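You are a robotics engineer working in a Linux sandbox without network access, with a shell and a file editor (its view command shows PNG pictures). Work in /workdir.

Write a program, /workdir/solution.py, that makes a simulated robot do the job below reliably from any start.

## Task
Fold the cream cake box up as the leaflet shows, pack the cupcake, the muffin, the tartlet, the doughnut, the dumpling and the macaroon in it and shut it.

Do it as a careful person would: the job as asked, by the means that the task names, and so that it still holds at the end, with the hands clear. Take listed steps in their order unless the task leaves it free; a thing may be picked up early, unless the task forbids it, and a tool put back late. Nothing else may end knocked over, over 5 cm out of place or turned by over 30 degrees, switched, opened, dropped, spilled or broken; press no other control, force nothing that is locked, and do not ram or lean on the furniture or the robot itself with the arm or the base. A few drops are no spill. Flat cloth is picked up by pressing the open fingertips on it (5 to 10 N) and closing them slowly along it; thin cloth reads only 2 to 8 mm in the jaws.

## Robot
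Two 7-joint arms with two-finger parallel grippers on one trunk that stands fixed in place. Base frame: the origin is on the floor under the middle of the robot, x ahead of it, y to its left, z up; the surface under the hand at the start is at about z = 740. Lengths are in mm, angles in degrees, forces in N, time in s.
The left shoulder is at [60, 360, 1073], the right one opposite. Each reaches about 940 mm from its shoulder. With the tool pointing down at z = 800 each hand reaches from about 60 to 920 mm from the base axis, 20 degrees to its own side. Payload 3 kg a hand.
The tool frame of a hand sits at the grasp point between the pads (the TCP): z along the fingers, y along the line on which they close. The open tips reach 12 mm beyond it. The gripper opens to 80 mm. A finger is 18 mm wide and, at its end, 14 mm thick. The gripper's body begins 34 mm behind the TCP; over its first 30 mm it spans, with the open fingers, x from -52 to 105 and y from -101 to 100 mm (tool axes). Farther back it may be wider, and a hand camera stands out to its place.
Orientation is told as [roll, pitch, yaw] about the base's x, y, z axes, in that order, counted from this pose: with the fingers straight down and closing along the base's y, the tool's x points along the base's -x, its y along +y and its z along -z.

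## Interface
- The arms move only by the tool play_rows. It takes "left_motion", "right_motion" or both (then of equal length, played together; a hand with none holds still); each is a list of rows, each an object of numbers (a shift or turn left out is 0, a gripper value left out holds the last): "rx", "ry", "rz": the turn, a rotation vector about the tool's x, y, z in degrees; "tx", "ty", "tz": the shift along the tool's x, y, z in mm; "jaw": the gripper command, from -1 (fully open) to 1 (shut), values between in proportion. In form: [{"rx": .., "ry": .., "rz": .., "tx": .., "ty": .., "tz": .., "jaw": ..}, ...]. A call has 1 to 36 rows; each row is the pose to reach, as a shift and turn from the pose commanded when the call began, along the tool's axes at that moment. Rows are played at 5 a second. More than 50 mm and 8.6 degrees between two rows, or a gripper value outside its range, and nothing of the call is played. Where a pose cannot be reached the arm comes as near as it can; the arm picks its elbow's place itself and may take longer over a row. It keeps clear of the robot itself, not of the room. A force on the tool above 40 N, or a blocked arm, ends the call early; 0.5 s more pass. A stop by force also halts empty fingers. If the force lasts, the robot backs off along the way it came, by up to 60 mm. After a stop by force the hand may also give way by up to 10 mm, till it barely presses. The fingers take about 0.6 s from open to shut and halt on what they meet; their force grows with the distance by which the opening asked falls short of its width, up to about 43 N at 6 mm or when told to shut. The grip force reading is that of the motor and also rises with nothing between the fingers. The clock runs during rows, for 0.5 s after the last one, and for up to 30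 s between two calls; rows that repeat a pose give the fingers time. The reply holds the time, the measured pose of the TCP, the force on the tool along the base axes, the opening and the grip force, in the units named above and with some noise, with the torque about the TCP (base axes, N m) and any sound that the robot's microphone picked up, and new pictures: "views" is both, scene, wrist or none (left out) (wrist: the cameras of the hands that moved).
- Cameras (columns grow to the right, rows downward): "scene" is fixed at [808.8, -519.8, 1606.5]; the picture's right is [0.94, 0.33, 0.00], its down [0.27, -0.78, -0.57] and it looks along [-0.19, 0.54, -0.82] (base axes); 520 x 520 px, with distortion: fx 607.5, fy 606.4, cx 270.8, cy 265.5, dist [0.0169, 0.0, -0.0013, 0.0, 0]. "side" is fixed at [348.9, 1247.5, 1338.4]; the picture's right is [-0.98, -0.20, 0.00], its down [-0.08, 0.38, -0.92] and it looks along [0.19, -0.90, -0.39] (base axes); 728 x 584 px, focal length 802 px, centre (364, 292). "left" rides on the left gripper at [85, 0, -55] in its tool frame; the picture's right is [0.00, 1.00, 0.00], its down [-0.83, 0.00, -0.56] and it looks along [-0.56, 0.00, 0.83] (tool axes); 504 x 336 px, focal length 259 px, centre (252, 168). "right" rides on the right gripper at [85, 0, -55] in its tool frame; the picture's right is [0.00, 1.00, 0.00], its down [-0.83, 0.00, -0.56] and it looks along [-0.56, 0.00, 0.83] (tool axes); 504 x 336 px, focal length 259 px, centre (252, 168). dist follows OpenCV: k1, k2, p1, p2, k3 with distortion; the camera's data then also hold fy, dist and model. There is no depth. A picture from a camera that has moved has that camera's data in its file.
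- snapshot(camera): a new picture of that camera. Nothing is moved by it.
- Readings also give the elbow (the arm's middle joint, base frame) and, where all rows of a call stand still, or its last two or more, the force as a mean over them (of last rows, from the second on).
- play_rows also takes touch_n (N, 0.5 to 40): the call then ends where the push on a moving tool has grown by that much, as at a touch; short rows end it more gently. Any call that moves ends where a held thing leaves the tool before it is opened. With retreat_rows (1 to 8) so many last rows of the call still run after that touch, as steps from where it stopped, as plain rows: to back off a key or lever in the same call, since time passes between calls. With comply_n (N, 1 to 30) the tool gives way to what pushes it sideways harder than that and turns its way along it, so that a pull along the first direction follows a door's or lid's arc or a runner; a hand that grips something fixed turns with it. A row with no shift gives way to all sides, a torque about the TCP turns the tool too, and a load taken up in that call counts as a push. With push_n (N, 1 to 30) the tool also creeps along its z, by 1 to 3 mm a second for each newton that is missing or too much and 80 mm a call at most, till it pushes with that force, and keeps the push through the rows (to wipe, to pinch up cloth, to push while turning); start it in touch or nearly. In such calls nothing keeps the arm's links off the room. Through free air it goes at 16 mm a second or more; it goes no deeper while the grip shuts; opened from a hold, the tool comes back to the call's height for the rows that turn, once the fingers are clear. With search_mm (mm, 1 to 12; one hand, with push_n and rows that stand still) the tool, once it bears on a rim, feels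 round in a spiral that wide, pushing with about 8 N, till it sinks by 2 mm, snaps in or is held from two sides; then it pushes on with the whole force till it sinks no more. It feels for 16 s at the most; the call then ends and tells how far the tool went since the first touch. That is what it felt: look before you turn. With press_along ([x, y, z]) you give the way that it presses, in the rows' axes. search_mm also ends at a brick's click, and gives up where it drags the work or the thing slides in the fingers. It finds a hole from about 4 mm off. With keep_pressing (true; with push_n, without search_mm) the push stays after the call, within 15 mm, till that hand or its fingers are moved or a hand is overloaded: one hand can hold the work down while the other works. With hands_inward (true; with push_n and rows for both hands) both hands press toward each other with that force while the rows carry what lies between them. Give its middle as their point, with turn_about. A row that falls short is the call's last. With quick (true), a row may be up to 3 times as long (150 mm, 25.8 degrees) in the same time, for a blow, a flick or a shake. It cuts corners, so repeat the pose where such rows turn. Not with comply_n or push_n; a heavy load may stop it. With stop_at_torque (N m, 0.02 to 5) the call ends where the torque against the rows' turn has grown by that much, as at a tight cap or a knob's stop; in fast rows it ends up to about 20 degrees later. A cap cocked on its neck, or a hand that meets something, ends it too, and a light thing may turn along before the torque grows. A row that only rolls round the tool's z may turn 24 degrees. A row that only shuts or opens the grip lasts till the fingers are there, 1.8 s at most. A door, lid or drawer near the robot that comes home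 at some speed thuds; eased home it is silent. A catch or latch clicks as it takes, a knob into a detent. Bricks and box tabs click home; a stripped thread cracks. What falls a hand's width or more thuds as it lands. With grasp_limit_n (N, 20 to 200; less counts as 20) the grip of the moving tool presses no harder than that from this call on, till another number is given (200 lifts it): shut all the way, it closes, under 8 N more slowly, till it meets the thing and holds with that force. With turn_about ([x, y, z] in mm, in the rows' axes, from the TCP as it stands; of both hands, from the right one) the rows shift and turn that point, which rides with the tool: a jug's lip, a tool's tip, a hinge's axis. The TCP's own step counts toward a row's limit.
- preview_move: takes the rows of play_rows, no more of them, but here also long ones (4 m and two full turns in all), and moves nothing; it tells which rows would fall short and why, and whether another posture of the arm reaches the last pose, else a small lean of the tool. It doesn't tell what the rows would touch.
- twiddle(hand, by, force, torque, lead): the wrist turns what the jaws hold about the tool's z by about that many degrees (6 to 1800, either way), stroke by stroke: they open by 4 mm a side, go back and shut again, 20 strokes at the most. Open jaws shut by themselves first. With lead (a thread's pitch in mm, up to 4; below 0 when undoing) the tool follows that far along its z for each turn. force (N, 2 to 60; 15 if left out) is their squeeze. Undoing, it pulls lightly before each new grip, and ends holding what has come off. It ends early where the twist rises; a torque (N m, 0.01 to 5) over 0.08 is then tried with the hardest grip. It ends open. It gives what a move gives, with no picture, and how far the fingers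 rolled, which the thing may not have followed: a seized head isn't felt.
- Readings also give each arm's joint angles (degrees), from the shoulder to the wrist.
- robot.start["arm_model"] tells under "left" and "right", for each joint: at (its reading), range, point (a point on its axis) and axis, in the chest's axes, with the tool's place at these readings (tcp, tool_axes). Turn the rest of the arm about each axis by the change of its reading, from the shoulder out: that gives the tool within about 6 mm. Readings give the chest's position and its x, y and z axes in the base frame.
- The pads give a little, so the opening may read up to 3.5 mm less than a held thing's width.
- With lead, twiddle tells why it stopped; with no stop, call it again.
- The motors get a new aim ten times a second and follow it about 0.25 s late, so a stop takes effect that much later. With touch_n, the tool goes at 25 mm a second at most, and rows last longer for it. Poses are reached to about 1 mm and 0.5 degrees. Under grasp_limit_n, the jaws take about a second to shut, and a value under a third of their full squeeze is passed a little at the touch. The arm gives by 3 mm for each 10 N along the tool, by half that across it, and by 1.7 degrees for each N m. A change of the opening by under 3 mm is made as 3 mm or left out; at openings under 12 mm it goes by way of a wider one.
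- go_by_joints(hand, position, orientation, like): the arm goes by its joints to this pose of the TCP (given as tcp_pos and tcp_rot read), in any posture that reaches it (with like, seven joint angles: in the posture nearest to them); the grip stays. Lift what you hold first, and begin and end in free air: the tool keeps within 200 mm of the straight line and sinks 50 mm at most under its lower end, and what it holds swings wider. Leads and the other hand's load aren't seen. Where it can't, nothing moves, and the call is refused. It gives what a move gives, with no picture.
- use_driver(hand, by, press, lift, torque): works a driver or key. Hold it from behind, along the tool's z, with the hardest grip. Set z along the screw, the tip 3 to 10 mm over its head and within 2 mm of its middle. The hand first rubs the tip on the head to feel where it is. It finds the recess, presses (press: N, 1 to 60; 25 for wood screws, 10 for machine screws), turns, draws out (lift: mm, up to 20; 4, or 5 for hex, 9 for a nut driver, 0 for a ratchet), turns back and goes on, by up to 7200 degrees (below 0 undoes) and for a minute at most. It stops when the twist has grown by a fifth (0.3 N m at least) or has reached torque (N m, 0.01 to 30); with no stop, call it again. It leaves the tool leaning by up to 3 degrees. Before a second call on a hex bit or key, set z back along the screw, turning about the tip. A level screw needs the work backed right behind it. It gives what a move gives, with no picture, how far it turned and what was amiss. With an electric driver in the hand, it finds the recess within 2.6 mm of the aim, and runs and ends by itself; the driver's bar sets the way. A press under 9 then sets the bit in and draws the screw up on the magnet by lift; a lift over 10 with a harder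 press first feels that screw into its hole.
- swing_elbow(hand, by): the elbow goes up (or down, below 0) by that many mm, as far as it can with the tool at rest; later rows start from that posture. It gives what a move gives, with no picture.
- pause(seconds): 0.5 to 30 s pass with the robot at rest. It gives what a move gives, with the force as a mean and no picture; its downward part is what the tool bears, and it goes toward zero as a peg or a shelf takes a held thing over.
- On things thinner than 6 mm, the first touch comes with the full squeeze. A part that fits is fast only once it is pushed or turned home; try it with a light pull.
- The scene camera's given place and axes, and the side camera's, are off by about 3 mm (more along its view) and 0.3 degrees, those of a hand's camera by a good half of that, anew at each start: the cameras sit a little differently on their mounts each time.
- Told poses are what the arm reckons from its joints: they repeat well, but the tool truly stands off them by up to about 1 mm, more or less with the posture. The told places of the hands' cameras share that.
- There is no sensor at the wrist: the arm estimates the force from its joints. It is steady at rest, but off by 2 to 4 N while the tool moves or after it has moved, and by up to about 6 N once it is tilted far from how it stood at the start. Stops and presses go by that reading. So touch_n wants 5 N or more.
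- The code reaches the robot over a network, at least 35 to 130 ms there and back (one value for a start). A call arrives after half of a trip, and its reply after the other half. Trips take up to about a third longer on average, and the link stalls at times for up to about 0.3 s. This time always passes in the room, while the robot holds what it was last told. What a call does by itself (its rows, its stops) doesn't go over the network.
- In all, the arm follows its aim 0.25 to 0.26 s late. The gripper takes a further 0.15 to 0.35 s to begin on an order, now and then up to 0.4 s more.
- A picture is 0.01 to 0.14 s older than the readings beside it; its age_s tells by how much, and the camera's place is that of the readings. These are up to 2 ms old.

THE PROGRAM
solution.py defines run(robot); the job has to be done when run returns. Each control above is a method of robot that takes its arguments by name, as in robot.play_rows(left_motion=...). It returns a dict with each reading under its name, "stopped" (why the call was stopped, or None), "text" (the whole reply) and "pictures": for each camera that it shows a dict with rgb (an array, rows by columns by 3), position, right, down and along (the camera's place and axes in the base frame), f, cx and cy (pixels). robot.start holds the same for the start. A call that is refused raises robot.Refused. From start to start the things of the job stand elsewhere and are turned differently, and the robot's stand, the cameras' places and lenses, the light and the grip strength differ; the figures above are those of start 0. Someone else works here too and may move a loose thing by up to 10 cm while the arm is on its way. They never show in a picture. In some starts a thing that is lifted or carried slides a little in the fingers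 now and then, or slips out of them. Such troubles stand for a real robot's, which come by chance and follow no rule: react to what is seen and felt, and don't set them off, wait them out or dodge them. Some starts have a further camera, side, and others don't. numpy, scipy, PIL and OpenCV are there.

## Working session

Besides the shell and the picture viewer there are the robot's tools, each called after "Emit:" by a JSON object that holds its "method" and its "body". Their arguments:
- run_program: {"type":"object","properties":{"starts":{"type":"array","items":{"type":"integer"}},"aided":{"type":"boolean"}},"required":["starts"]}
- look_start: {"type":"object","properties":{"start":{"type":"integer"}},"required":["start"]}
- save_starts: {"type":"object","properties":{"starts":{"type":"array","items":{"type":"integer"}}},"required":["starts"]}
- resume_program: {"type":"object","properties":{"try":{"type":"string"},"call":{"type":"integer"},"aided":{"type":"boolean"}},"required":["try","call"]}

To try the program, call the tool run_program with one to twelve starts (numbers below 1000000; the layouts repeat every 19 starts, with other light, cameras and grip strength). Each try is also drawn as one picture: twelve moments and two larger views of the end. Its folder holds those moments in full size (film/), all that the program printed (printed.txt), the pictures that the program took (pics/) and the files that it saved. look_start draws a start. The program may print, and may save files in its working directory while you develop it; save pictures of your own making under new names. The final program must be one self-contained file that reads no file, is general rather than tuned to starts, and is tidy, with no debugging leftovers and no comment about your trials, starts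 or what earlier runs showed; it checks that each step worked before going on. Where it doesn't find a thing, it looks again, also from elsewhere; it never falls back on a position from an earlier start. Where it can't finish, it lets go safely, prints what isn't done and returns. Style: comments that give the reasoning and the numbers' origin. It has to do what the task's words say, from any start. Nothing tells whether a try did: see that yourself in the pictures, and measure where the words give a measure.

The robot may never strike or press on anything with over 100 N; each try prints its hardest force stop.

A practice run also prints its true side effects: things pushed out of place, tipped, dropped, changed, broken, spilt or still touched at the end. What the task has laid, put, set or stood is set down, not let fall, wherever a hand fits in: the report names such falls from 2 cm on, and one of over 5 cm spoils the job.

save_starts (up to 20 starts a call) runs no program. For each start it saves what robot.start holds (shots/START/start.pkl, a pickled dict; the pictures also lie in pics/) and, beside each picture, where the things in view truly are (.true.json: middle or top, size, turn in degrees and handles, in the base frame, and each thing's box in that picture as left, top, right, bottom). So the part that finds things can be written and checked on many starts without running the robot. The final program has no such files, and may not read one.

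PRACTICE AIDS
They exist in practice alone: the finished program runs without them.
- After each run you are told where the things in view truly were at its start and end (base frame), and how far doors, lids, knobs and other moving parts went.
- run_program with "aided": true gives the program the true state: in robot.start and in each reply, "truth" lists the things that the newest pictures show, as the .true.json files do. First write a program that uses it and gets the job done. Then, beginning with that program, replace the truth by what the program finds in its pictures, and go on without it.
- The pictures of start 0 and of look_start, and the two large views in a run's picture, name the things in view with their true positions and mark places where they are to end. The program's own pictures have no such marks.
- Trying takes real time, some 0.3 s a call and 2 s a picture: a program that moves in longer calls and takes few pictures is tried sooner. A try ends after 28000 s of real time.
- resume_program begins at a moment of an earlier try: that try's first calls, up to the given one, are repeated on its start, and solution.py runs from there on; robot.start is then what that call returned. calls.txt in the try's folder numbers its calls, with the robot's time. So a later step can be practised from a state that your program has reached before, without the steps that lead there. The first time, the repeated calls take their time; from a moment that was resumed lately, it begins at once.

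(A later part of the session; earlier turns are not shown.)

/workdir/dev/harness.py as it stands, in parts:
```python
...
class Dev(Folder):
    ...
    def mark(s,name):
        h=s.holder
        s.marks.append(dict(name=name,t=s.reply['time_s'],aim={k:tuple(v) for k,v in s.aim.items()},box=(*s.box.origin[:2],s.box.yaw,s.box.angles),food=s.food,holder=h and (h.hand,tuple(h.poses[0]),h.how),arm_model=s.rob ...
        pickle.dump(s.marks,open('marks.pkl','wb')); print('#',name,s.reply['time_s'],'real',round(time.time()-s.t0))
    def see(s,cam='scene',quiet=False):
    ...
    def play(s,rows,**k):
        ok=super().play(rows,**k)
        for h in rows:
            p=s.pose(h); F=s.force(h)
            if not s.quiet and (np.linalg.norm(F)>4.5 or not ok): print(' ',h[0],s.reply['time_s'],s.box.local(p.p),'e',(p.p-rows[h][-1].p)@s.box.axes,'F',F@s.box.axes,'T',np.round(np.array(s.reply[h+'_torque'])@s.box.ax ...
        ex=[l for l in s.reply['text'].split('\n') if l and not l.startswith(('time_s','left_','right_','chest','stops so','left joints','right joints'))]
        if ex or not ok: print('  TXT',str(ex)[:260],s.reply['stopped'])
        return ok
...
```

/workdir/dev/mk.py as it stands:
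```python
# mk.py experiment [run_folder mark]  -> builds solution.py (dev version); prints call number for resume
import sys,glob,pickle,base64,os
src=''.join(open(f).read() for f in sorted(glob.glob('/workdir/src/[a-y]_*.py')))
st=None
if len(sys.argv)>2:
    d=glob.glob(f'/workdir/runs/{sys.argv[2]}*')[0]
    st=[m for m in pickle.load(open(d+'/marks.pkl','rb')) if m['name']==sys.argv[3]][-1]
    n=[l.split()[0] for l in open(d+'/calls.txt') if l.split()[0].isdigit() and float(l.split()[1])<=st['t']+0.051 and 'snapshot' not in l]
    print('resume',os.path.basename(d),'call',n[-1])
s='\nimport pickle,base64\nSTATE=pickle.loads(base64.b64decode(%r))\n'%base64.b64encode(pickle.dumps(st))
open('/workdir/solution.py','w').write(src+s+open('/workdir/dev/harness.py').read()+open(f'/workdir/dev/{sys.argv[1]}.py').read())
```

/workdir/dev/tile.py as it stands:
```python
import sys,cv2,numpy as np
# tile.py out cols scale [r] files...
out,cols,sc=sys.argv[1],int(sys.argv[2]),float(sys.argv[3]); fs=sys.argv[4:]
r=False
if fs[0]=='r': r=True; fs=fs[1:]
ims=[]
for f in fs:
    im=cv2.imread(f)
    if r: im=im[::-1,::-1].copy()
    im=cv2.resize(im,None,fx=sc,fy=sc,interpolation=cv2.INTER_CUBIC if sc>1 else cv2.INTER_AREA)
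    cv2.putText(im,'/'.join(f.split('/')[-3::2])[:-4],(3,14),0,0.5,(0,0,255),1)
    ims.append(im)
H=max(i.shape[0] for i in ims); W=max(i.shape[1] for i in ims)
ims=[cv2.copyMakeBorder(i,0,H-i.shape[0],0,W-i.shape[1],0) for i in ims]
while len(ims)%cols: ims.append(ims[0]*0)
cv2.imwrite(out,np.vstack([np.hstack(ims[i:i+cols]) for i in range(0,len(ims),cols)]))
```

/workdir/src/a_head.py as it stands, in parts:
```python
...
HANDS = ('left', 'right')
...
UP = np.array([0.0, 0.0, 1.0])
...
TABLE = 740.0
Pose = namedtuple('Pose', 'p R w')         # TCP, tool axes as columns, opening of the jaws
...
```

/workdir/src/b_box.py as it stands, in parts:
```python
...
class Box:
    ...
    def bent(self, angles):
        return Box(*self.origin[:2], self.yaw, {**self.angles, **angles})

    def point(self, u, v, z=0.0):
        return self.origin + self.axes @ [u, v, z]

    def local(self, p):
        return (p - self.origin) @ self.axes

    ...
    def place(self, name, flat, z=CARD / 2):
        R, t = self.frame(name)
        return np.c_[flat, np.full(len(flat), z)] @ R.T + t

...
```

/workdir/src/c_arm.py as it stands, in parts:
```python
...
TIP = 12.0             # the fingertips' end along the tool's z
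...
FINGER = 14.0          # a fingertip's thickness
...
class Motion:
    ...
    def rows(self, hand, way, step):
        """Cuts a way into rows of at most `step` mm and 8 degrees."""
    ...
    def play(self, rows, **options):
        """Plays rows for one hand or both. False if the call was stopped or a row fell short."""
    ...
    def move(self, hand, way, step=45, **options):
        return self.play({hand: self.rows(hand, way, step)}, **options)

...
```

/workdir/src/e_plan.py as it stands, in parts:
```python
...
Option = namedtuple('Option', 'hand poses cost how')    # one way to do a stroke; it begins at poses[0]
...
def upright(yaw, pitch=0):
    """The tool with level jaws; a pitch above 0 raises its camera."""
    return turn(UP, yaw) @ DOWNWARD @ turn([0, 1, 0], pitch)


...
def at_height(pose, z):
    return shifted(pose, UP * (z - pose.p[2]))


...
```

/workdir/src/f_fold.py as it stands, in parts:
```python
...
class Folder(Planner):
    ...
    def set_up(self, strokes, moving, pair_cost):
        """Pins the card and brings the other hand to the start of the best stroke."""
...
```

Emit:
{"method": "resume_program", "body": {"try": "037_start0", "call": 149, "aided": true}}

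```text
start 0: the program ran to its end; ended at 335 s after 22 calls; force stops 0; side effects: order box lid is still touched; picture: runs/041_start0/film.png
truly, at the start (base frame, mm): cream cake box middle [572.0, 117.0, 741.0], turned 1.0 degrees; cupcake middle [590.0, -228.0, 754.0], turned -3.0 degrees; cream cake box inside top [572.0, 119.0, 743.0], turned 1.0 degrees; muffin middle [720.0, -254.0, 755.0], turned -153.0 degrees; tartlet middle [611.0, -96.0, 752.0], turned 5.0 degrees; doughnut middle [448.0, -168.0, 754.0], turned 89.0 degrees; dumpling middle [528.0, -154.0, 755.0], turned -11.0 degrees; macaroon middle [733.0, -76.0, 755.0], turned 81.0 degrees; cream cake box left side middle [452.0, 115.0, 741.0], turned to 0.0 degrees (shut 90.0, open 0.0); cream cake box back wall middle [570.0, 215.0, 741.0], turned to -0.0 degrees (shut 90.0, open 0.0); cream cake box left back ear middle [450.0, 212.0, 741.0], turned to 0.0 degrees (shut 90.0, open 0.0); cream cake box front wall middle [574.0, 19.0, 741.0], turned to -0.0 degrees (shut 90.0, open 0.0); cream cake box left front ear middle [454.0, 14.0, 741.0], turned to -0.0 degrees (shut 90.0, open 0.0); cream cake box lid middle [569.0, 308.0, 741.0], turned to 0.0 degrees (shut 90.0, open 0.0); cream cake box left lid wing middle [458.0, 309.0, 741.0], turned to 0.0 degrees (shut 90.0, open 0.0); cream cake box wall top middle [575.0, -6.0, 741.0], turned to -0.0 degrees (shut 90.0, open 0.0)
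truly, at the end (base frame, mm): cream cake box middle [571.0, 116.0, 742.0], turned -2.0 degrees; cupcake middle [590.0, -228.0, 754.0], turned -3.0 degrees; cream cake box inside top [571.0, 118.0, 743.0], turned -2.0 degrees; muffin middle [720.0, -254.0, 755.0], turned -153.0 degrees; tartlet middle [611.0, -96.0, 752.0], turned 5.0 degrees; doughnut middle [448.0, -168.0, 754.0], turned 89.0 degrees; dumpling middle [528.0, -154.0, 755.0], turned -11.0 degrees; macaroon middle [733.0, -76.0, 755.0], turned 81.0 degrees; cream cake box lid middle [578.0, 308.0, 741.0], turned to -0.0 degrees (shut 90.0, open 0.0); cream cake box lid flap middle [581.0, 396.0, 741.0], turned to 0.1 degrees (shut 90.0, open 0.0); cream cake box inner wall middle [567.0, -1.0, 780.0], turned to 1.5 degrees (shut 90.0, open 0.0); cream cake box wall top middle [567.0, -2.0, 755.0], turned to 77.9 degrees (shut 90.0, open 0.0); cream cake box front wall middle [568.0, 19.0, 747.0], turned to 13.7 degrees (shut 90.0, open 0.0); cream cake box left front ear middle [490.0, 44.0, 770.0], turned to 85.1 degrees (shut 90.0, open 0.0); cream cake box right lid wing middle [689.0, 307.0, 742.0], turned to 0.1 degrees (shut 90.0, open 0.0); cream cake box left lid wing middle [467.0, 314.0, 742.0], turned to 0.2 degrees (shut 90.0, open 0.0)
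truly, parts that move: cream cake box left side turns from 90 (shut) to 0 (open) degrees: 0 at the start, 0 to 0 on the way, 0 at the end; cream cake box back wall turns from 90 (shut) to 0 (open) degrees: -0 at the start, -0 to -0 on the way, -0 at the end; cream cake box left back ear turns from 90 (shut) to 0 (open) degrees: 0 at the start, 0 to 0 on the way, 0 at the end; cream cake box front wall turns from 90 (shut) to 0 (open) degrees: -0 at the start, -0 to 30.2 on the way, 13.7 at the end; cream cake box left front ear turns from 90 (shut) to 0 (open) degrees: -0 at the start, -0 to 94.8 on the way, 85.1 at the end; cream cake box lid turns from 90 (shut) to 0 (open) degrees: 0 at the start, 0 to 0.1 on the way, -0 at the end; cream cake box left lid wing turns from 90 (shut) to 0 (open) degrees: 0 at the start, 0 to 0.2 on the way, 0.2 at the end; cream cake box wall top turns from 90 (shut) to 0 (open) degrees: -0 at the start, -0 to 134.1 on the way, 77.9 at the end
   SEE right {} [[571.0, 117.0, 742.0], -2.0, 0] 10
  PAIR ('right', 90, 20) [-10] hold ('left', -150, 0) (0, 235) 2.4 s
  l 316.3 [  0.3 235.   15. ] e [ 5.1  0.  14.2] F [-1.   1.2 32.6] T [ 1. -0.  1.] w 0.0 | oF [-1.  -2.4  0.7]
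   SEE right {} [[571.0, 116.0, 742.0], -2.0, 0] 10
# ready 319.9 real 16
  r 322.8 [ -10.3 -145.6   64.6] e [-0.3 -1.8  1.1] F [-2.  -7.7  6.4] T [ 2.  1. -0.] w 0.0 | oF [-0.4  1.2 32.3]
   SEE right {'inner wall': 14.2, 'wall top': 28.3, 'front wall': 22.2} [[571.0, 116.0, 742.0], -2.0, 0] 10
  r 323.9 [ -10.2 -122.3   68.3] e [-0.2 -0.3  1.2] F [ 1.9 -2.1  6.2] T [ 1.  1. -2.] w 0.0 | oF [-0.7  1.  32.7]
   SEE right {'inner wall': 13.5, 'wall top': 63.1, 'front wall': 18.7} [[571.0, 116.0, 742.0], -2.0, 0] 10
  r 324.9 [ -10.3 -105.5   61.7] e [-0.3 -1.3  0.4] F [ 2.6 -5.9  4.8] T [ 4.  2. -1.] w 0.0 | oF [-0.6  1.  32.5]
   SEE right {'inner wall': 8.9, 'wall top': 81.0, 'front wall': 30.2} [[571.0, 116.0, 741.0], -2.0, 0] 10
  r 325.8 [-10.1 -93.9  52.5] e [-0.1  0.3  1.2] F [ 2.6 -4.8  3.6] T [ 5.  3. -2.] w 0.0 | oF [-1.   1.4 32.8]
   SEE right {'wall top': 115.6, 'front wall': 18.5, 'left front ear': 88.0, 'right front ear': 88.0} [[571.0, 116.0, 741.0], -2.0, 0] 10
  r 326.9 [-10.3 -89.4  42.5] e [-0.3  0.4  1.4] F [ 0.3 -3.6  4.4] T [ 2.  0. -1.] w 0.0 | oF [-0.9  1.3 32.6]
   SEE right {'front wall': 13.8, 'wall top': 133.6, 'left front ear': 94.6, 'right front ear': 94.5} [[571.0, 116.0, 742.0], -2.0, 0] 10
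   SEE right {} [[571.0, 116.0, 742.0], -2.0, 0] 10
   SEE right {'inner wall': 1.5, 'wall top': 77.9, 'left front ear': 85.1} [[571.0, 116.0, 742.0], -2.0, 0] 10
   SEE scene {} [[571.0, 116.0, 742.0], -2.0, 0] 10
# curled 334.7 real 42
```

```bash
cd /workdir
cat > dev/x6.py <<'E'
def run(robot):
    d=Dev(robot); d.see('right')
    ev=d.box.axes[:,1]; W=28
    def back(R,p,w=W): return Pose(p-TIP*R[:,2]-(w/2+FINGER)*R[:,1]*np.sign(R[:,1]@ev),R,w)
    def pose(R,u,a,t,i,clear=0):
        b=d.box.bent({'front wall':a,'wall top':t,'inner wall':i})
        if a+t+i<90: p=b.place('inner wall',np.array([[u,-166.]]),0)[0]+7*R[:,2]
        else: p=b.place('inner wall',np.array([[u,-159.]]),0)[0]
        return back(R,p-clear*ev)
    strokes=[]
    for hand,u,yaw,pitch in product(HANDS,(-10,0,10),(0,180),(0,)):
        R=upright(d.box.yaw+yaw,pitch)
        p=pose(R,u,12,8,1,8)
        strokes.append(Option(hand,[at_height(p,TABLE+74),p,pose(R,u,60,60,10),at_height(pose(R,u,88,82,10),TABLE+25)],abs(u)/40,(u,R)))
    s=d.set_up(strokes,{'front wall':90},lambda a,b:abs(b.how[0]-a.how[0])/30+b.how[1]/100); h=s.hand; u,R=s.how
    d.see(h); d.mark('ready')
    d.move(h,[pose(R,u,12.5,8,1,8)],20)
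    for way in (((12.5,8,1),(15,14,6),(18,24,11),(20,38,13),(24,52,13),(28,66,12)),((40,64,10),(52,62,9),(64,60,8)),((74,60,8),(82,62,8)),((86,72,9),(88,82,10))):
        d.move(h,[pose(R,u,*x) for x in way],14); d.see(h); d.see('scene')
    d.mark('level')
    c=d.box.point(u,-78.5+W/2,0)
    for z in (40,34,28,21,14):
        d.move(h,[Pose(c+UP*(z+TIP),R,W)],3); d.see(h)
    d.mark('wiped')
    for w in (20,13,6):
        c=d.box.point(u,-78+max(w,9.5)/2,14+TIP)
        d.move(h,[Pose(c,R,w)]*3,3); d.see(h)
    d.mark('pinched')
    d.move(h,[Pose(c,R,26)]*4,3); d.see(h)
    d.move(h,[Pose(c+UP*80,R,26)],20); d.see(h); d.see('scene'); d.mark('rolled')
E
python3 dev/mk.py x6 037 "front break"
```

```text
resume 037_start0 call 149
```

Emit:
{"method": "resume_program", "body": {"try": "037_start0", "call": 149, "aided": true}}

```text
start 0: the program ran to its end; ended at 343 s after 40 calls; force stops 3, the hardest at 47 N; side effects: order box lid is still touched; picture: runs/042_start0/film.png
truly, at the start (base frame, mm): cream cake box middle [572.0, 117.0, 741.0], turned 1.0 degrees; cupcake middle [590.0, -228.0, 754.0], turned -3.0 degrees; cream cake box inside top [572.0, 119.0, 743.0], turned 1.0 degrees; muffin middle [720.0, -254.0, 755.0], turned -153.0 degrees; tartlet middle [611.0, -96.0, 752.0], turned 5.0 degrees; doughnut middle [448.0, -168.0, 754.0], turned 89.0 degrees; dumpling middle [528.0, -154.0, 755.0], turned -11.0 degrees; macaroon middle [733.0, -76.0, 755.0], turned 81.0 degrees; cream cake box left side middle [452.0, 115.0, 741.0], turned to 0.0 degrees (shut 90.0, open 0.0); cream cake box back wall middle [570.0, 215.0, 741.0], turned to -0.0 degrees (shut 90.0, open 0.0); cream cake box left back ear middle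 [450.0, 212.0, 741.0], turned to 0.0 degrees (shut 90.0, open 0.0); cream cake box front wall middle [574.0, 19.0, 741.0], turned to -0.0 degrees (shut 90.0, open 0.0); cream cake box left front ear middle [454.0, 14.0, 741.0], turned to -0.0 degrees (shut 90.0, open 0.0); cream cake box lid middle [569.0, 308.0, 741.0], turned to 0.0 degrees (shut 90.0, open 0.0); cream cake box left lid wing middle [458.0, 309.0, 741.0], turned to 0.0 degrees (shut 90.0, open 0.0); cream cake box wall top middle [575.0, -6.0, 741.0], turned to -0.0 degrees (shut 90.0, open 0.0)
truly, at the end (base frame, mm): cream cake box middle [574.0, 115.0, 742.0], turned -2.0 degrees; cupcake middle [590.0, -228.0, 754.0], turned -3.0 degrees; cream cake box inside top [574.0, 117.0, 743.0], turned -2.0 degrees; muffin middle [720.0, -254.0, 755.0], turned -153.0 degrees; tartlet middle [611.0, -96.0, 752.0], turned 5.0 degrees; doughnut middle [448.0, -168.0, 754.0], turned 89.0 degrees; dumpling middle [528.0, -154.0, 755.0], turned -11.0 degrees; macaroon middle [733.0, -76.0, 755.0], turned 81.0 degrees; cream cake box lid middle [580.0, 306.0, 741.0], turned to 0.0 degrees (shut 90.0, open 0.0); cream cake box inner wall middle [571.0, 30.0, 795.0], turned to 38.0 degrees (shut 90.0, open 0.0); cream cake box wall top middle [570.0, 13.0, 779.0], turned to 52.8 degrees (shut 90.0, open 0.0); cream cake box front wall middle [571.0, 25.0, 759.0], turned to 51.8 degrees (shut 90.0, open 0.0); cream cake box lid flap middle [583.0, 395.0, 742.0], turned to 0.1 degrees (shut 90.0, open 0.0); cream cake box left front ear middle [494.0, 42.0, 768.0], turned to 85.1 degrees (shut 90.0, open 0.0); cream cake box back wall middle [577.0, 213.0, 742.0], turned to -0.0 degrees (shut 90.0, open 0.0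); cream cake box right front ear middle [650.0, 36.0, 769.0], turned to 83.4 degrees (shut 90.0, open 0.0)
truly, parts that move: cream cake box left side turns from 90 (shut) to 0 (open) degrees: 0 at the start, 0 to 0 on the way, 0 at the end; cream cake box back wall turns from 90 (shut) to 0 (open) degrees: -0 at the start, -0.1 to -0 on the way, -0 at the end; cream cake box left back ear turns from 90 (shut) to 0 (open) degrees: 0 at the start, 0 to 0 on the way, 0 at the end; cream cake box front wall turns from 90 (shut) to 0 (open) degrees: -0 at the start, -0 to 93 on the way, 51.8 at the end; cream cake box left front ear turns from 90 (shut) to 0 (open) degrees: -0 at the start, -0 to 115.9 on the way, 85.1 at the end; cream cake box lid turns from 90 (shut) to 0 (open) degrees: 0 at the start, 0 to 0.1 on the way, 0 at the end; cream cake box left lid wing turns from 90 (shut) to 0 (open) degrees: 0 at the start, 0 to 0.2 on the way, 0.2 at the end; cream cake box wall top turns from 90 (shut) to 0 (open) degrees: -0 at the start, -0 to 97.7 on the way, 52.8 at the end
the measured one'] stopped in row 8 (right hand): the force on the tool passed its limit at 42 N (the readings are from after the stop); the commanded pose is now the measured one
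   SEE right {'wall top': 71.5, 'front wall': 91.2, 'left front ear': 104.4, 'right front ear': 114.8} [[574.0, 119.0, 741.0], -2.0, 0] 10
  r 332.4 [ -9.8 -63.7  54. ] e [ 3.1  3.9 28. ] F [-2.1 -2.2  7.5] T [ 5. -2.  1.] w 28.2 | oF [-1.3  2.6  3.3]
  TXT ['stopped in row 9 (right hand): the force on the tool passed its limit at 47 N (the readings are from after the stop); the commanded pose is now the measured one'] stopped in row 9 (right hand): the force on the tool passed its limit at 47 N (the readings are from after the stop); the commanded pose is now the measured one
   SEE right {'wall top': 70.7, 'inner wall': 32.2, 'left front ear': 98.1, 'right front ear': 105.1} [[574.0, 119.0, 741.0], -2.0, 0] 10
# wiped 332.4 real 41
  r 335.0 [ -8.8 -66.1  34.8] e [1.2 1.9 8.8] F [-1.5 -1.5  2.1] T [ 4. -1. -1.] w 20.2 | oF [-0.7  0.1  2.1]
  TXT ['stopped in row 8 (right hand): the held thing left the tool; the commanded pose is now the measured one'] stopped in row 8 (right hand): the held thing left the tool; the commanded pose is now the measured one
   SEE right {'wall top': 97.7, 'inner wall': 54.0, 'left front ear': 91.9, 'right front ear': 91.8} [[574.0, 120.0, 742.0], -2.0, 0] 10
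  r 337.3 [ -8.1 -68.3  34.9] e [1.9 3.2 8.9] F [-2.3  2.  17.3] T [ 7. -3.  0.] w 17.3 | oF [-0.9 -0.2  1. ]
   SEE right {'wall top': 94.8, 'inner wall': 62.7, 'front wall': 89.5, 'left front ear': 89.6, 'right front ear': 89.6} [[575.0, 121.0, 741.0], -2.0, 0] 10
  r 338.5 [ -9.  -69.6  35. ] e [1.  3.7 9. ] F [-5.   2.2 17.1] T [ 8. -5. -2.] w 17.0 | oF [-1.2 -0.2  0.9]
   SEE right {'wall top': 92.5, 'inner wall': 65.7} [[575.0, 121.0, 741.0], -2.0, 0] 10
# pinched 338.5 real 53
  r 341.1 [ -8.5 -69.   38.8] e [ 1.5  4.2 12.8] F [-0.5  1.   2.9] T [ 2. -0.  1.] w 25.9 | oF [-0.2 -0.4  0.7]
  TXT ["right hand out of reach, approached as far as the arm can: row 1 (row 1: the arm can't take that pose from this posture; short by 0.0 mm and 3.0 degrees)"] None
   SEE right {'wall top': 81.6, 'inner wall': 60.3, 'front wall': 86.9} [[576.0, 121.0, 742.0], -1.0, 0] 10
   SEE right {'inner wall': 38.0, 'wall top': 52.8, 'front wall': 51.8, 'left front ear': 85.1, 'right front ear': 83.4} [[574.0, 115.0, 742.0], -2.0, 0] 10
   SEE scene {} [[574.0, 115.0, 742.0], -2.0, 0] 10
# rolled 342.6 real 61
```

```bash
cd /workdir; head -30 runs/042_start0/printed.txt | cut -c1-170; P=runs/042_start0/pics; ls $P/*.png | xargs -n1 basename | tr '\n' ' '; sed -i "s/str(ex)\[:260\],s.reply\['stopped'\])/str(ex)[:130] if ex else s.reply['text'][:200])/" dev/harness.py
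```

```text
   SEE right {} [[571.0, 117.0, 742.0], -2.0, 0] 10
  PAIR ('right', 0, 0) [-10] hold ('left', -150, 0) (0, 190) 2.0 s
  l 315.8 [  0.7 190.2  15. ] e [ 5.4 -0.1 14.2] F [ 0.3  2.4 32.8] T [ 1. -1.  0.] w 0.0 | oF [-1.4 -0.7  1. ]
   SEE right {} [[571.0, 116.0, 742.0], -2.0, 0] 10
# ready 317.5 real 13
  r 321.0 [  -9.7 -134.7   73.4] e [ 0.3 -0.3  1.3] F [-1.2 -4.   4.4] T [ 2. -2. -0.] w 27.8 | oF [ 0.5  2.3 33.2]
   SEE right {'inner wall': 13.1, 'wall top': 60.6, 'front wall': 29.7} [[571.0, 116.0, 742.0], -2.0, 0] 10
   SEE scene {} [[571.0, 116.0, 742.0], -2.0, 0] 10
   SEE right {'inner wall': 9.1, 'wall top': 57.0, 'front wall': 64.4} [[571.0, 116.0, 742.0], -2.0, 0] 10
   SEE scene {} [[571.0, 116.0, 742.0], -2.0, 0] 10
  r 323.3 [ -9.8 -76.3  78.2] e [0.2 0.6 1.6] F [ 1.4 -2.8  5.6] T [ 3.  0. -2.] w 28.2 | oF [ 0.   1.9 33.3]
   SEE right {'front wall': 83.8, 'left front ear': 98.4, 'right front ear': 102.5} [[571.0, 116.0, 741.0], -2.0, 0] 10
   SEE scene {} [[571.0, 116.0, 742.0], -2.0, 0] 10
  r 324.4 [ -9.7 -63.5  63.7] e [0.3 3.2 4.7] F [-0.4  1.8 11. ] T [ 4. -0.  0.] w 28.5 | oF [ 0.1  1.7 33.3]
   SEE right {'wall top': 65.5, 'inner wall': 13.2, 'front wall': 92.9, 'left front ear': 114.7, 'right front ear': 122.4} [[571.0, 116.0, 741.0], -2.0, 0] 10
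   SEE scene {} [[571.0, 116.0, 741.0], -2.0, 0] 10
# level 324.4 real 26
  r 325.6 [-10.  -62.7  61.2] e [-0.   1.8  9.2] F [-5.8 -6.  21.7] T [5. 1. 1.] w 27.5 | oF [ 1.3  2.5 32. ]
   SEE right {'inner wall': 17.3, 'left front ear': 115.6, 'right front ear': 124.1} [[571.0, 116.0, 741.0], -2.0, 0] 10
  r 326.7 [ -9.6 -62.9  59.7] e [ 0.4  1.6 13.7] F [-6.5 -7.8 30.1] T [6. 1. 2.] w 27.5 | oF [ 1.6  2.7 31.7]
   SEE right {'wall top': 66.3, 'inner wall': 20.1, 'right front ear': 125.0} [[571.0, 116.0, 741.0], -2.0, 0] 10
  r 327.8 [ -8.4 -61.8  60.6] e [ 1.6  2.7 20.6] F [-1.  -3.3  8.3] T [ 5. -3.  0.] w 28.2 | oF [-2.2  1.   3.2]
  TXT ['stopped in row 2 (right hand): the force on the tool passed its limit at 43 N (the readings are from after the stop); the commanded pose is now the measured one']
   SEE right {'wall top': 69.2, 'inner wall': 15.6, 'front wall': 91.9, 'left front ear': 113.0, 'right front ear': 119.3} [[573.0, 118.0, 741.0], -2.0, 0] 10
  r 330.0 [ -8.9 -63.1  59.9] e [ 3.   3.4 26.9] F [-0.2 -0.8  5.5] T [ 5. -1.  2.] w 28.2 | oF [-3.3  2.7  5.8]
  TXT ['stopped in row 8 (right hand): the force on the tool passed its limit at 42 N (the readings are from after the stop); the commanded pose is now the measured one']
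   SEE right {'wall top': 71.5, 'front wall': 91.2, 'left front ear': 104.4, 'right front ear': 114.8} [[574.0, 119.0, 741.0], -2.0, 0] 10
  r 332.4 [ -9.8 -63.7  54. ] e [ 3.1  3.9 28. ] F [-2.1 -2.2  7.5] T [ 5. -2.  1.] w 28.2 | oF [-1.3  2.6  3.3]
  TXT ['stopped in row 9 (right hand): the force on the tool passed its limit at 47 N (the readings are from after the stop); the commanded pose is now the measured one']
   SEE right {'wall top': 70.7, 'inner wall': 32.2, 'left front ear': 98.1, 'right front ear': 105.1} [[574.0, 119.0, 741.0], -2.0, 0] 10
183_right.png 188_right.png 191_right.png 192_scene.png 194_right.png 195_scene.png 197_right.png 198_scene.png 200_right.png 201_scene.png 203_right.png 205_right.png 207_right.png 209_right.png 211_right.png 213_right.png 215_right.png 217_right.png 219_right.png 222_right.png 223_scene.png 
```

```bash
cd /workdir; P=runs/042_start0/pics; python3 dev/tile.py dev/a.png 2 1.4 r $P/197_right.png $P/203_right.png $P/217_right.png $P/222_right.png
```

```text
(no output)
```

View /workdir/dev/a.png

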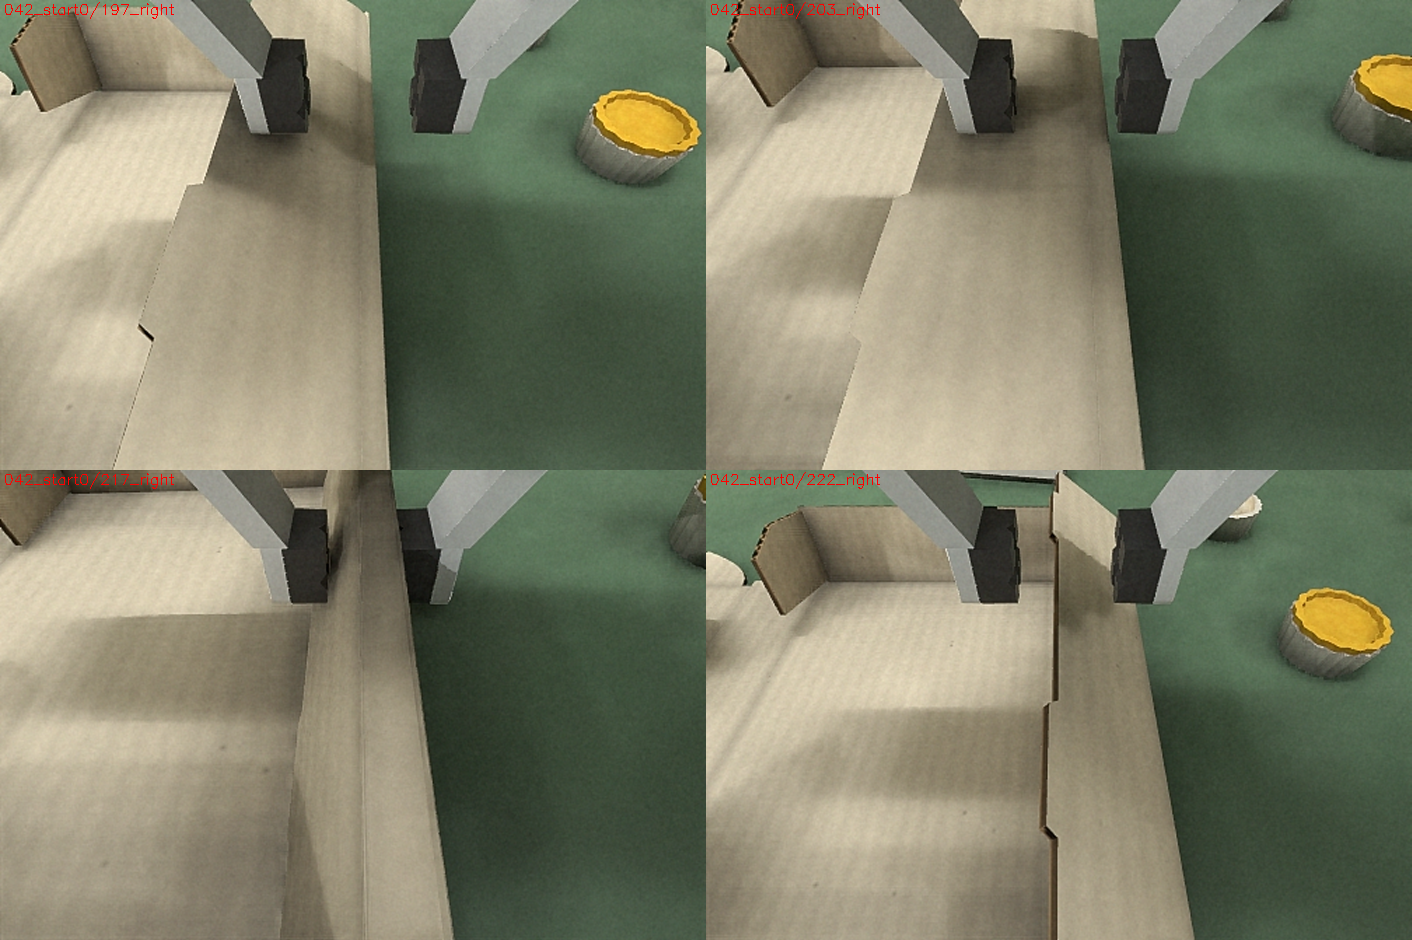

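```bash
cd /workdir
cat > dev/x7.py <<'E'
def run(robot):
    d=Dev(robot); d.see('right'); h='right'; u=-5
    ev=d.box.axes[:,1]; W=40; R=upright(d.box.yaw)
    def pose(a,t,i,up=0):
        b=d.box.bent({'front wall':a,'wall top':t,'inner wall':i})
        p=b.place('inner wall',np.array([[u,-166.]]),0)[0]+up*UP
        return Pose(p+TIP*UP-(W/2+7)*ev,R,W)
    A=d.box.angles; a0=[A[k] for k in('front wall','wall top','inner wall')]
    d.move(h,[pose(*a0,20),pose(*a0,4)],20)
    for way in ((a0,(60,57,40),(68,61,41),(76,65,42)),((84,68,42),(87,70,42))):
        d.move(h,[pose(*x) for x in way],14); d.see(h)
    for w,z in ((36,27),(32,20),(27,14),(22,10),(17,9),(12,9),(0,9),(0,9)):
        c=d.box.point(u,-78+max(w,9.5)/2,z+TIP)
        d.play({h:d.rows(h,[Pose(c,R,w)],3)+[Pose(c,R,w)]*2}); print(d.reply['right_grip_width'],d.reply['right_grip_force']); d.see(h)
    d.mark('pinched')
    d.move(h,[Pose(c,R,26)]*4,3); d.see(h)
    d.move(h,[Pose(c+UP*80,R,26)],20); d.see(h); d.see('scene'); d.mark('rolled')
E
python3 dev/mk.py x7 042 "rolled"
```

```text
resume 042_start0 call 187
```

Emit:
{"method": "resume_program", "body": {"try": "042_start0", "call": 187, "aided": true}}

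```text
start 0: the program ran to its end; ended at 367 s after 27 calls; force stops 12, the hardest at 47 N; side effects: order box lid is still touched; picture: runs/043_start0/film.png
truly, at the start (base frame, mm): cream cake box middle [572.0, 117.0, 741.0], turned 1.0 degrees; cupcake middle [590.0, -228.0, 754.0], turned -3.0 degrees; cream cake box inside top [572.0, 119.0, 743.0], turned 1.0 degrees; muffin middle [720.0, -254.0, 755.0], turned -153.0 degrees; tartlet middle [611.0, -96.0, 752.0], turned 5.0 degrees; doughnut middle [448.0, -168.0, 754.0], turned 89.0 degrees; dumpling middle [528.0, -154.0, 755.0], turned -11.0 degrees; macaroon middle [733.0, -76.0, 755.0], turned 81.0 degrees; cream cake box left side middle [452.0, 115.0, 741.0], turned to 0.0 degrees (shut 90.0, open 0.0); cream cake box back wall middle [570.0, 215.0, 741.0], turned to -0.0 degrees (shut 90.0, open 0.0); cream cake box left back ear middle [450.0, 212.0, 741.0], turned to 0.0 degrees (shut 90.0, open 0.0); cream cake box front wall middle [574.0, 19.0, 741.0], turned to -0.0 degrees (shut 90.0, open 0.0); cream cake box left front ear middle [454.0, 14.0, 741.0], turned to -0.0 degrees (shut 90.0, open 0.0); cream cake box lid middle [569.0, 308.0, 741.0], turned to 0.0 degrees (shut 90.0, open 0.0); cream cake box left lid wing middle [458.0, 309.0, 741.0], turned to 0.0 degrees (shut 90.0, open 0.0); cream cake box wall top middle [575.0, -6.0, 741.0], turned to -0.0 degrees (shut 90.0, open 0.0)
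truly, at the end (base frame, mm): cream cake box middle [587.0, 147.0, 742.0], turned -1.0 degrees; cupcake middle [590.0, -228.0, 754.0], turned -3.0 degrees; cream cake box inside top [587.0, 149.0, 743.0], turned -1.0 degrees; muffin middle [720.0, -254.0, 755.0], turned -153.0 degrees; tartlet middle [611.0, -96.0, 752.0], turned 5.0 degrees; doughnut middle [448.0, -168.0, 754.0], turned 89.0 degrees; dumpling middle [528.0, -154.0, 755.0], turned -11.0 degrees; macaroon middle [733.0, -76.0, 755.0], turned 81.0 degrees; cream cake box lid middle [592.0, 339.0, 741.0], turned to 0.0 degrees (shut 90.0, open 0.0); cream cake box inner wall middle [585.0, 63.0, 795.0], turned to 38.0 degrees (shut 90.0, open 0.0); cream cake box back wall middle [589.0, 246.0, 742.0], turned to -0.0 degrees (shut 90.0, open 0.0); cream cake box wall top middle [585.0, 45.0, 779.0], turned to 53.4 degrees (shut 90.0, open 0.0); cream cake box front wall middle [585.0, 58.0, 759.0], turned to 51.9 degrees (shut 90.0, open 0.0); cream cake box left front ear middle [509.0, 74.0, 768.0], turned to 85.1 degrees (shut 90.0, open 0.0); cream cake box left lid wing middle [481.0, 344.0, 742.0], turned to 0.2 degrees (shut 90.0, open 0.0); cream cake box right front ear middle [664.0, 69.0, 769.0], turned to 83.4 degrees (shut 90.0, open 0.0)
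truly, parts that move: cream cake box left side turns from 90 (shut) to 0 (open) degrees: 0 at the start, 0 to 0 on the way, 0 at the end; cream cake box back wall turns from 90 (shut) to 0 (open) degrees: -0 at the start, -0.1 to -0 on the way, -0 at the end; cream cake box left back ear turns from 90 (shut) to 0 (open) degrees: 0 at the start, 0 to 0 on the way, 0 at the end; cream cake box front wall turns from 90 (shut) to 0 (open) degrees: -0 at the start, -0 to 93 on the way, 51.9 at the end; cream cake box left front ear turns from 90 (shut) to 0 (open) degrees: -0 at the start, -0 to 124.9 on the way, 85.1 at the end; cream cake box lid turns from 90 (shut) to 0 (open) degrees: 0 at the start, 0 to 0.1 on the way, 0 at the end; cream cake box left lid wing turns from 90 (shut) to 0 (open) degrees: 0 at the start, 0 to 0.2 on the way, 0.2 at the end; cream cake box wall top turns from 90 (shut) to 0 (open) degrees: -0 at the start, -0 to 97.7 on the way, 53.4 at the end
XT ['stopped in row 8 (right hand): the force on the tool passed its limit at 41 N (the readings are from after the stop); the comman
22.4 2.1
   SEE right {'front wall': 89.8, 'left front ear': 108.3, 'right front ear': 122.3} [[583.0, 133.0, 741.0], -2.0, 0] 10
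  r 356.6 [ -2.1 -64.1  57. ] e [ 2.9  5.4 36. ] F [-2.  -2.1  7.7] T [ 3. -3.  0.] w 17.9 | oF [-0.1  0.3  1.6]
  TXT ['stopped in row 8 (right hand): the force on the tool passed its limit at 45 N (the readings are from after the stop); the comman
17.9 2.6
   SEE right {'inner wall': 45.3, 'front wall': 91.1, 'left front ear': 106.3} [[584.0, 135.0, 741.0], -1.0, 0] 10
  r 358.6 [ -2.2 -66.2  57.8] e [ 2.8  5.8 36.8] F [-0.4 -2.9  9.3] T [ 3. -0.  0.] w 25.9 | oF [-0.2  0.9  0.8]
  TXT ['stopped in row 8 (right hand): the force on the tool passed its limit at 42 N (the readings are from after the stop); the comman
25.9 0.0
   SEE right {'wall top': 58.9, 'inner wall': 40.5, 'left front ear': 101.1, 'right front ear': 107.9} [[585.0, 138.0, 741.0], -1.0, 0] 10
  r 360.8 [ -1.3 -65.8  59.5] e [ 3.7  7.4 38.5] F [-1.6 -0.9  8.7] T [-0. -3.  1.] w 8.0 | oF [0.2 1.6 0.5]
  TXT ['stopped in row 8 (right hand): the force on the tool passed its limit at 42 N (the readings are from after the stop); the comman
8.0 4.6
   SEE right {'wall top': 74.1, 'inner wall': 29.2, 'front wall': 81.3, 'left front ear': 88.4, 'right front ear': 88.4} [[587.0, 144.0, 742.0], -1.0, 0] 10
  r 362.9 [ -1.9 -67.7  58.9] e [ 3.1  5.5 37.9] F [-0.8 -1.4  9.1] T [ 0. -0. -1.] w 0.0 | oF [0.7 1.2 1. ]
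  TXT ['stopped in row 8 (right hand): the force on the tool passed its limit at 42 N (the readings are from after the stop); the comman
0.0 1.0
   SEE right {'wall top': 76.2, 'inner wall': 30.3, 'front wall': 89.2, 'left front ear': 91.0, 'right front ear': 91.1} [[588.0, 145.0, 741.0], -1.0, 0] 10
# pinched 362.9 real 37
  r 365.2 [ -1.3 -68.8  58.4] e [ 4.7  5.4 37.4] F [-2.9 -1.8 10.7] T [ 0. -1. -0.] w 26.2 | oF [0.8 0.4 1.8]
  TXT ['stopped in row 8 (right hand): the force on the tool passed its limit at 46 N (the readings are from after the stop); the comman
   SEE right {'inner wall': 34.3, 'front wall': 69.9, 'left front ear': 87.5, 'right front ear': 87.5} [[589.0, 146.0, 742.0], -1.0, 0] 10
   SEE right {'inner wall': 38.0, 'wall top': 53.4, 'front wall': 51.9, 'left front ear': 85.1, 'right front ear': 83.4} [[587.0, 147.0, 742.0], -1.0, 0] 10
   SEE scene {} [[587.0, 147.0, 742.0], -1.0, 0] 10
# rolled 366.5 real 44
```

```bash
cd /workdir; head -14 runs/043_start0/printed.txt | cut -c1-170; P=runs/043_start0/pics; F=($(ls $P/*right.png)); python3 dev/tile.py dev/a.png 3 1 r ${F[1]} ${F[2]} ${F[3]}
```

```text
   SEE right {} [[574.0, 115.0, 742.0], -2.0, 0] 10
  r 345.7 [ -5.5 -70.6  56. ] e [-0.5 -1.6 -2.8] F [-3.4 -2.7 22.2] T [ 8.  1. -0.] w 39.4 | oF [-0.6  0.2  0.2]
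   SEE right {'wall top': 61.9, 'inner wall': 43.8, 'front wall': 84.4, 'left front ear': 124.9, 'right front ear': 136.3} [[574.0, 115.0, 741.0], -2.0, 0] 10
  r 346.7 [ -1.9 -65.4  58. ] e [ 3.1 -3.8 10.5] F [ 1.7 -0.   6.7] T [ 5. -3. -2.] w 39.7 | oF [0.1 0.1 2. ]
  TXT ['stopped in row 2 (right hand): the force on the tool passed its limit at 44 N (the readings are from after the stop); the comman
   SEE right {'wall top': 63.4, 'inner wall': 41.7, 'front wall': 78.9, 'left front ear': 110.3, 'right front ear': 120.5} [[577.0, 121.0, 742.0], -2.0, 0] 10
  r 349.4 [ -2.7 -59.9  54. ] e [ 2.3  0.1 15. ] F [-5.3 -8.1 35.1] T [10. -1.  2.] w 34.9 | oF [-0.6  0.9  3.1]
34.9 0.1
   SEE right {'wall top': 62.7, 'inner wall': 43.3, 'front wall': 86.1, 'left front ear': 116.6, 'right front ear': 129.8} [[579.0, 125.0, 741.0], -2.0, 0] 10
  r 350.3 [ -2.7 -62.9  56.3] e [ 2.3 -0.9 24.3] F [ 0.2 -1.6  5.9] T [ 3. -0. -0.] w 32.0 | oF [0.4 2.7 3.5]
  TXT ['stopped in row 2 (right hand): the force on the tool passed its limit at 42 N (the readings are from after the stop); the comman
32.0 0.0
   SEE right {'wall top': 58.7, 'inner wall': 46.2, 'left front ear': 109.2, 'right front ear': 123.6} [[580.0, 126.0, 742.0], -2.0, 0] 10
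  r 352.4 [ -2.3 -61.1  57. ] e [ 2.7  3.4 31. ] F [ 0.3 -2.1  7.2] T [ 3. -1. -1.] w 26.9 | oF [0.5 1.4 1.5]
```

View /workdir/dev/a.png

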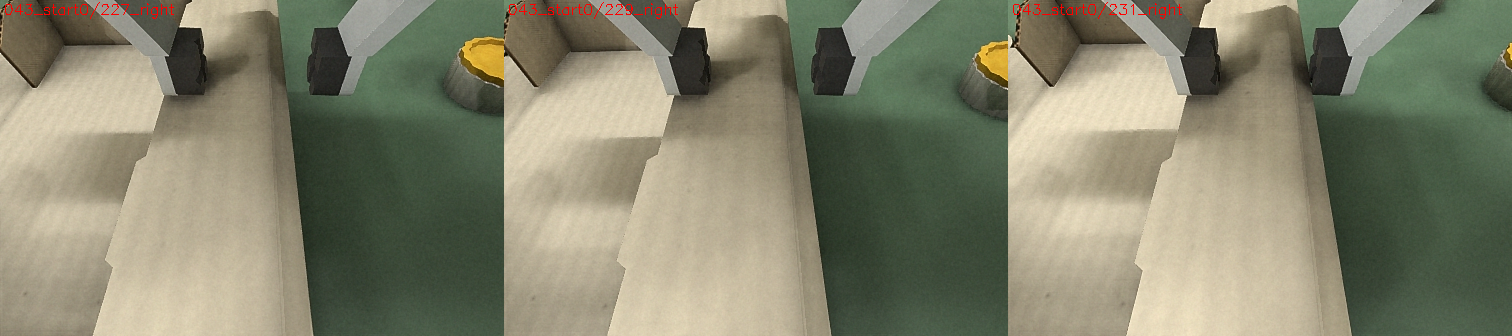

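```bash
cd /workdir
cat > dev/x7.py <<'E'
def run(robot):
    d=Dev(robot); d.see('right'); h='right'; u=-8
    R=d.aim[h].R
    z0=d.box.local(d.pose(h).p)[2]-TIP
    for w,z in ((17,z0),(24,z0),(25,17),(26,13),(26,9),(18,9),(12,9),(0,9),(0,9)):
        c=d.box.point(u,-78+max(w,12)/2,z+TIP)
        ok=d.play({h:d.rows(h,[Pose(c,R,w)],3)+[Pose(c,R,w)]*2}); print(w,z,d.reply['right_grip_width'],d.reply['right_grip_force']); d.see(h)
    d.mark('pinched')
    d.move(h,[Pose(c,R,26)]*4,3); d.see(h)
    d.move(h,[Pose(c+UP*80,R,26)],20); d.see(h); d.see('scene'); d.mark('rolled')
E
python3 dev/mk.py x7 042 "pinched"
```

```text
resume 042_start0 call 183
```

Emit:
{"method": "resume_program", "body": {"try": "042_start0", "call": 183, "aided": true}}

```text
start 0: the program ran to its end; ended at 358 s after 24 calls; force stops 3, the hardest at 47 N; side effects: order box lid is still touched; picture: runs/044_start0/film.png
truly, at the start (base frame, mm): cream cake box middle [572.0, 117.0, 741.0], turned 1.0 degrees; cupcake middle [590.0, -228.0, 754.0], turned -3.0 degrees; cream cake box inside top [572.0, 119.0, 743.0], turned 1.0 degrees; muffin middle [720.0, -254.0, 755.0], turned -153.0 degrees; tartlet middle [611.0, -96.0, 752.0], turned 5.0 degrees; doughnut middle [448.0, -168.0, 754.0], turned 89.0 degrees; dumpling middle [528.0, -154.0, 755.0], turned -11.0 degrees; macaroon middle [733.0, -76.0, 755.0], turned 81.0 degrees; cream cake box left side middle [452.0, 115.0, 741.0], turned to 0.0 degrees (shut 90.0, open 0.0); cream cake box back wall middle [570.0, 215.0, 741.0], turned to -0.0 degrees (shut 90.0, open 0.0); cream cake box left back ear middle [450.0, 212.0, 741.0], turned to 0.0 degrees (shut 90.0, open 0.0); cream cake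 box front wall middle [574.0, 19.0, 741.0], turned to -0.0 degrees (shut 90.0, open 0.0); cream cake box left front ear middle [454.0, 14.0, 741.0], turned to -0.0 degrees (shut 90.0, open 0.0); cream cake box lid middle [569.0, 308.0, 741.0], turned to 0.0 degrees (shut 90.0, open 0.0); cream cake box left lid wing middle [458.0, 309.0, 741.0], turned to 0.0 degrees (shut 90.0, open 0.0); cream cake box wall top middle [575.0, -6.0, 741.0], turned to -0.0 degrees (shut 90.0, open 0.0)
truly, at the end (base frame, mm): cream cake box middle [578.0, 113.0, 742.0], turned -2.0 degrees; cupcake middle [590.0, -228.0, 754.0], turned -3.0 degrees; cream cake box inside top [578.0, 115.0, 743.0], turned -2.0 degrees; muffin middle [720.0, -254.0, 755.0], turned -153.0 degrees; tartlet middle [611.0, -96.0, 752.0], turned 5.0 degrees; doughnut middle [448.0, -168.0, 754.0], turned 89.0 degrees; dumpling middle [528.0, -154.0, 755.0], turned -11.0 degrees; macaroon middle [733.0, -76.0, 755.0], turned 81.0 degrees; cream cake box lid middle [584.0, 304.0, 741.0], turned to 0.0 degrees (shut 90.0, open 0.0); cream cake box inner wall middle [575.0, 32.0, 789.0], turned to 58.9 degrees (shut 90.0, open 0.0); cream cake box wall top middle [575.0, 11.0, 779.0], turned to 50.7 degrees (shut 90.0, open 0.0); cream cake box lid flap middle [587.0, 393.0, 742.0], turned to 0.2 degrees (shut 90.0, open 0.0); cream cake box front wall middle [575.0, 23.0, 759.0], turned to 52.1 degrees (shut 90.0, open 0.0); cream cake box back wall middle [581.0, 211.0, 742.0], turned to -0.0 degrees (shut 90.0, open 0.0); cream cake box left front ear middle [499.0, 40.0, 767.0], turned to 84.5 degrees (shut 90.0, open 0.0); cream cake box left lid wing middle [473.0, 310.0, 742.0], turned to 0.2 degrees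 (shut 90.0, open 0.0)
truly, parts that move: cream cake box left side turns from 90 (shut) to 0 (open) degrees: 0 at the start, 0 to 0 on the way, 0 at the end; cream cake box back wall turns from 90 (shut) to 0 (open) degrees: -0 at the start, -0.1 to 1.7 on the way, -0 at the end; cream cake box left back ear turns from 90 (shut) to 0 (open) degrees: 0 at the start, 0 to 0 on the way, 0 at the end; cream cake box front wall turns from 90 (shut) to 0 (open) degrees: -0 at the start, -0 to 93 on the way, 52.1 at the end; cream cake box left front ear turns from 90 (shut) to 0 (open) degrees: -0 at the start, -0 to 115.9 on the way, 84.5 at the end; cream cake box lid turns from 90 (shut) to 0 (open) degrees: 0 at the start, 0 to 0.1 on the way, 0 at the end; cream cake box left lid wing turns from 90 (shut) to 0 (open) degrees: 0 at the start, 0 to 0.2 on the way, 0.2 at the end; cream cake box wall top turns from 90 (shut) to 0 (open) degrees: -0 at the start, -0 to 97.7 on the way, 50.7 at the end
.0, 741.0], -2.0, 0] 10
17 23.100000000000023 18.2 18.5
   SEE right {'inner wall': 67.6, 'front wall': 88.6, 'back wall': 1.7} [[577.0, 120.0, 744.0], -2.0, 2] 10
  r 341.8 [ -7.7 -66.6  35.5] e [ 0.3 -0.6  0.4] F [-1.5 -2.7  3.5] T [ 3. -0.  2.] w 22.4 | oF [-1.1  0.3  0.8]
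24 23.100000000000023 22.4 3.6
   SEE right {'wall top': 89.9, 'inner wall': 58.3, 'front wall': 89.8, 'left front ear': 90.8, 'right front ear': 90.9, 'back wall': -0.0} [[578.0, 120.0, 742.0], -2.0, 0] 10
  r 343.9 [ -6.9 -66.   30.9] e [ 1.1 -0.5  1.9] F [-0.5 -0.3  7. ] T [ 3. -2.  1.] w 24.3 | oF [-1.3 -0.   1.1]
25 17 24.3 2.0
   SEE right {'inner wall': 60.3, 'front wall': 88.4, 'wall top': 91.2, 'left front ear': 89.7, 'right front ear': 89.7} [[579.0, 121.0, 741.0], -2.0, 0] 10
  r 345.3 [ -7.2 -65.8  26.9] e [ 0.8 -0.8  1.9] F [-0.1 -1.7  7.4] T [ 2. -2. -0.] w 24.6 | oF [-0.9  0.2  0.7]
26 13 24.6 2.4
   SEE right {'front wall': 90.1, 'wall top': 92.9, 'left front ear': 91.3, 'right front ear': 91.4} [[579.0, 121.0, 741.0], -2.0, 0] 10
  r 346.7 [ -6.7 -65.8  23.2] e [ 1.3 -0.8  2.2] F [-0.6 -1.1  7.2] T [ 2. -2. -0.] w 24.3 | oF [-1.   0.2  0.7]
26 9 24.3 2.0
   SEE right {'wall top': 95.2} [[579.0, 121.0, 741.0], -2.0, 0] 10
  r 348.6 [ -6.8 -68.   23.6] e [1.2 1.  2.6] F [0.1 1.4 5.6] T [6. 1. 1.] w 19.8 | oF [-0.6 -0.5  1.2]
18 9 19.8 14.2
   SEE right {'inner wall': 76.7, 'wall top': 85.3, 'left front ear': 89.7, 'right front ear': 89.7} [[579.0, 121.0, 741.0], -2.0, 0] 10
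  r 351.1 [ -7.1 -72.7  23.3] e [ 0.9 -0.7  2.3] F [-0.2 -1.1  2.5] T [ 3. -0.  0.] w 11.8 | oF [-1.5 -0.1  0.9]
  TXT ['stopped in row 3 (right hand): the held thing left the tool; the commanded pose is now the measured one']
12 9 11.8 4.5
   SEE right {'inner wall': 105.5, 'wall top': 70.2} [[579.0, 120.0, 742.0], -2.0, 0] 10
  r 352.8 [ -7.2 -71.9  23.3] e [0.8 0.1 2.3] F [ 1.1 -1.4  6.4] T [2. 1. 1.] w 9.0 | oF [-0.8 -0.1  0.9]
0 9 9.0 43.0
   SEE right {'inner wall': 110.1} [[579.0, 121.0, 742.0], -2.0, 0] 10
  r 354.0 [ -7.1 -72.4  23.3] e [ 0.9 -0.4  2.3] F [-0.2 -3.5  7.6] T [1. 3. 2.] w 9.0 | oF [-0.6 -0.   0.9]
0 9 9.0 42.6
   SEE right {} [[579.0, 122.0, 742.0], -2.0, 0] 10
# pinched 354.0 real 30
   SEE right {'inner wall': 86.3, 'front wall': 87.7} [[578.0, 115.0, 742.0], -2.0, 0] 10
   SEE right {'inner wall': 58.9, 'wall top': 50.7, 'front wall': 52.1, 'left front ear': 84.5} [[578.0, 113.0, 742.0], -2.0, 0] 10
   SEE scene {} [[578.0, 113.0, 742.0], -2.0, 0] 10
# rolled 357.7 real 38
```

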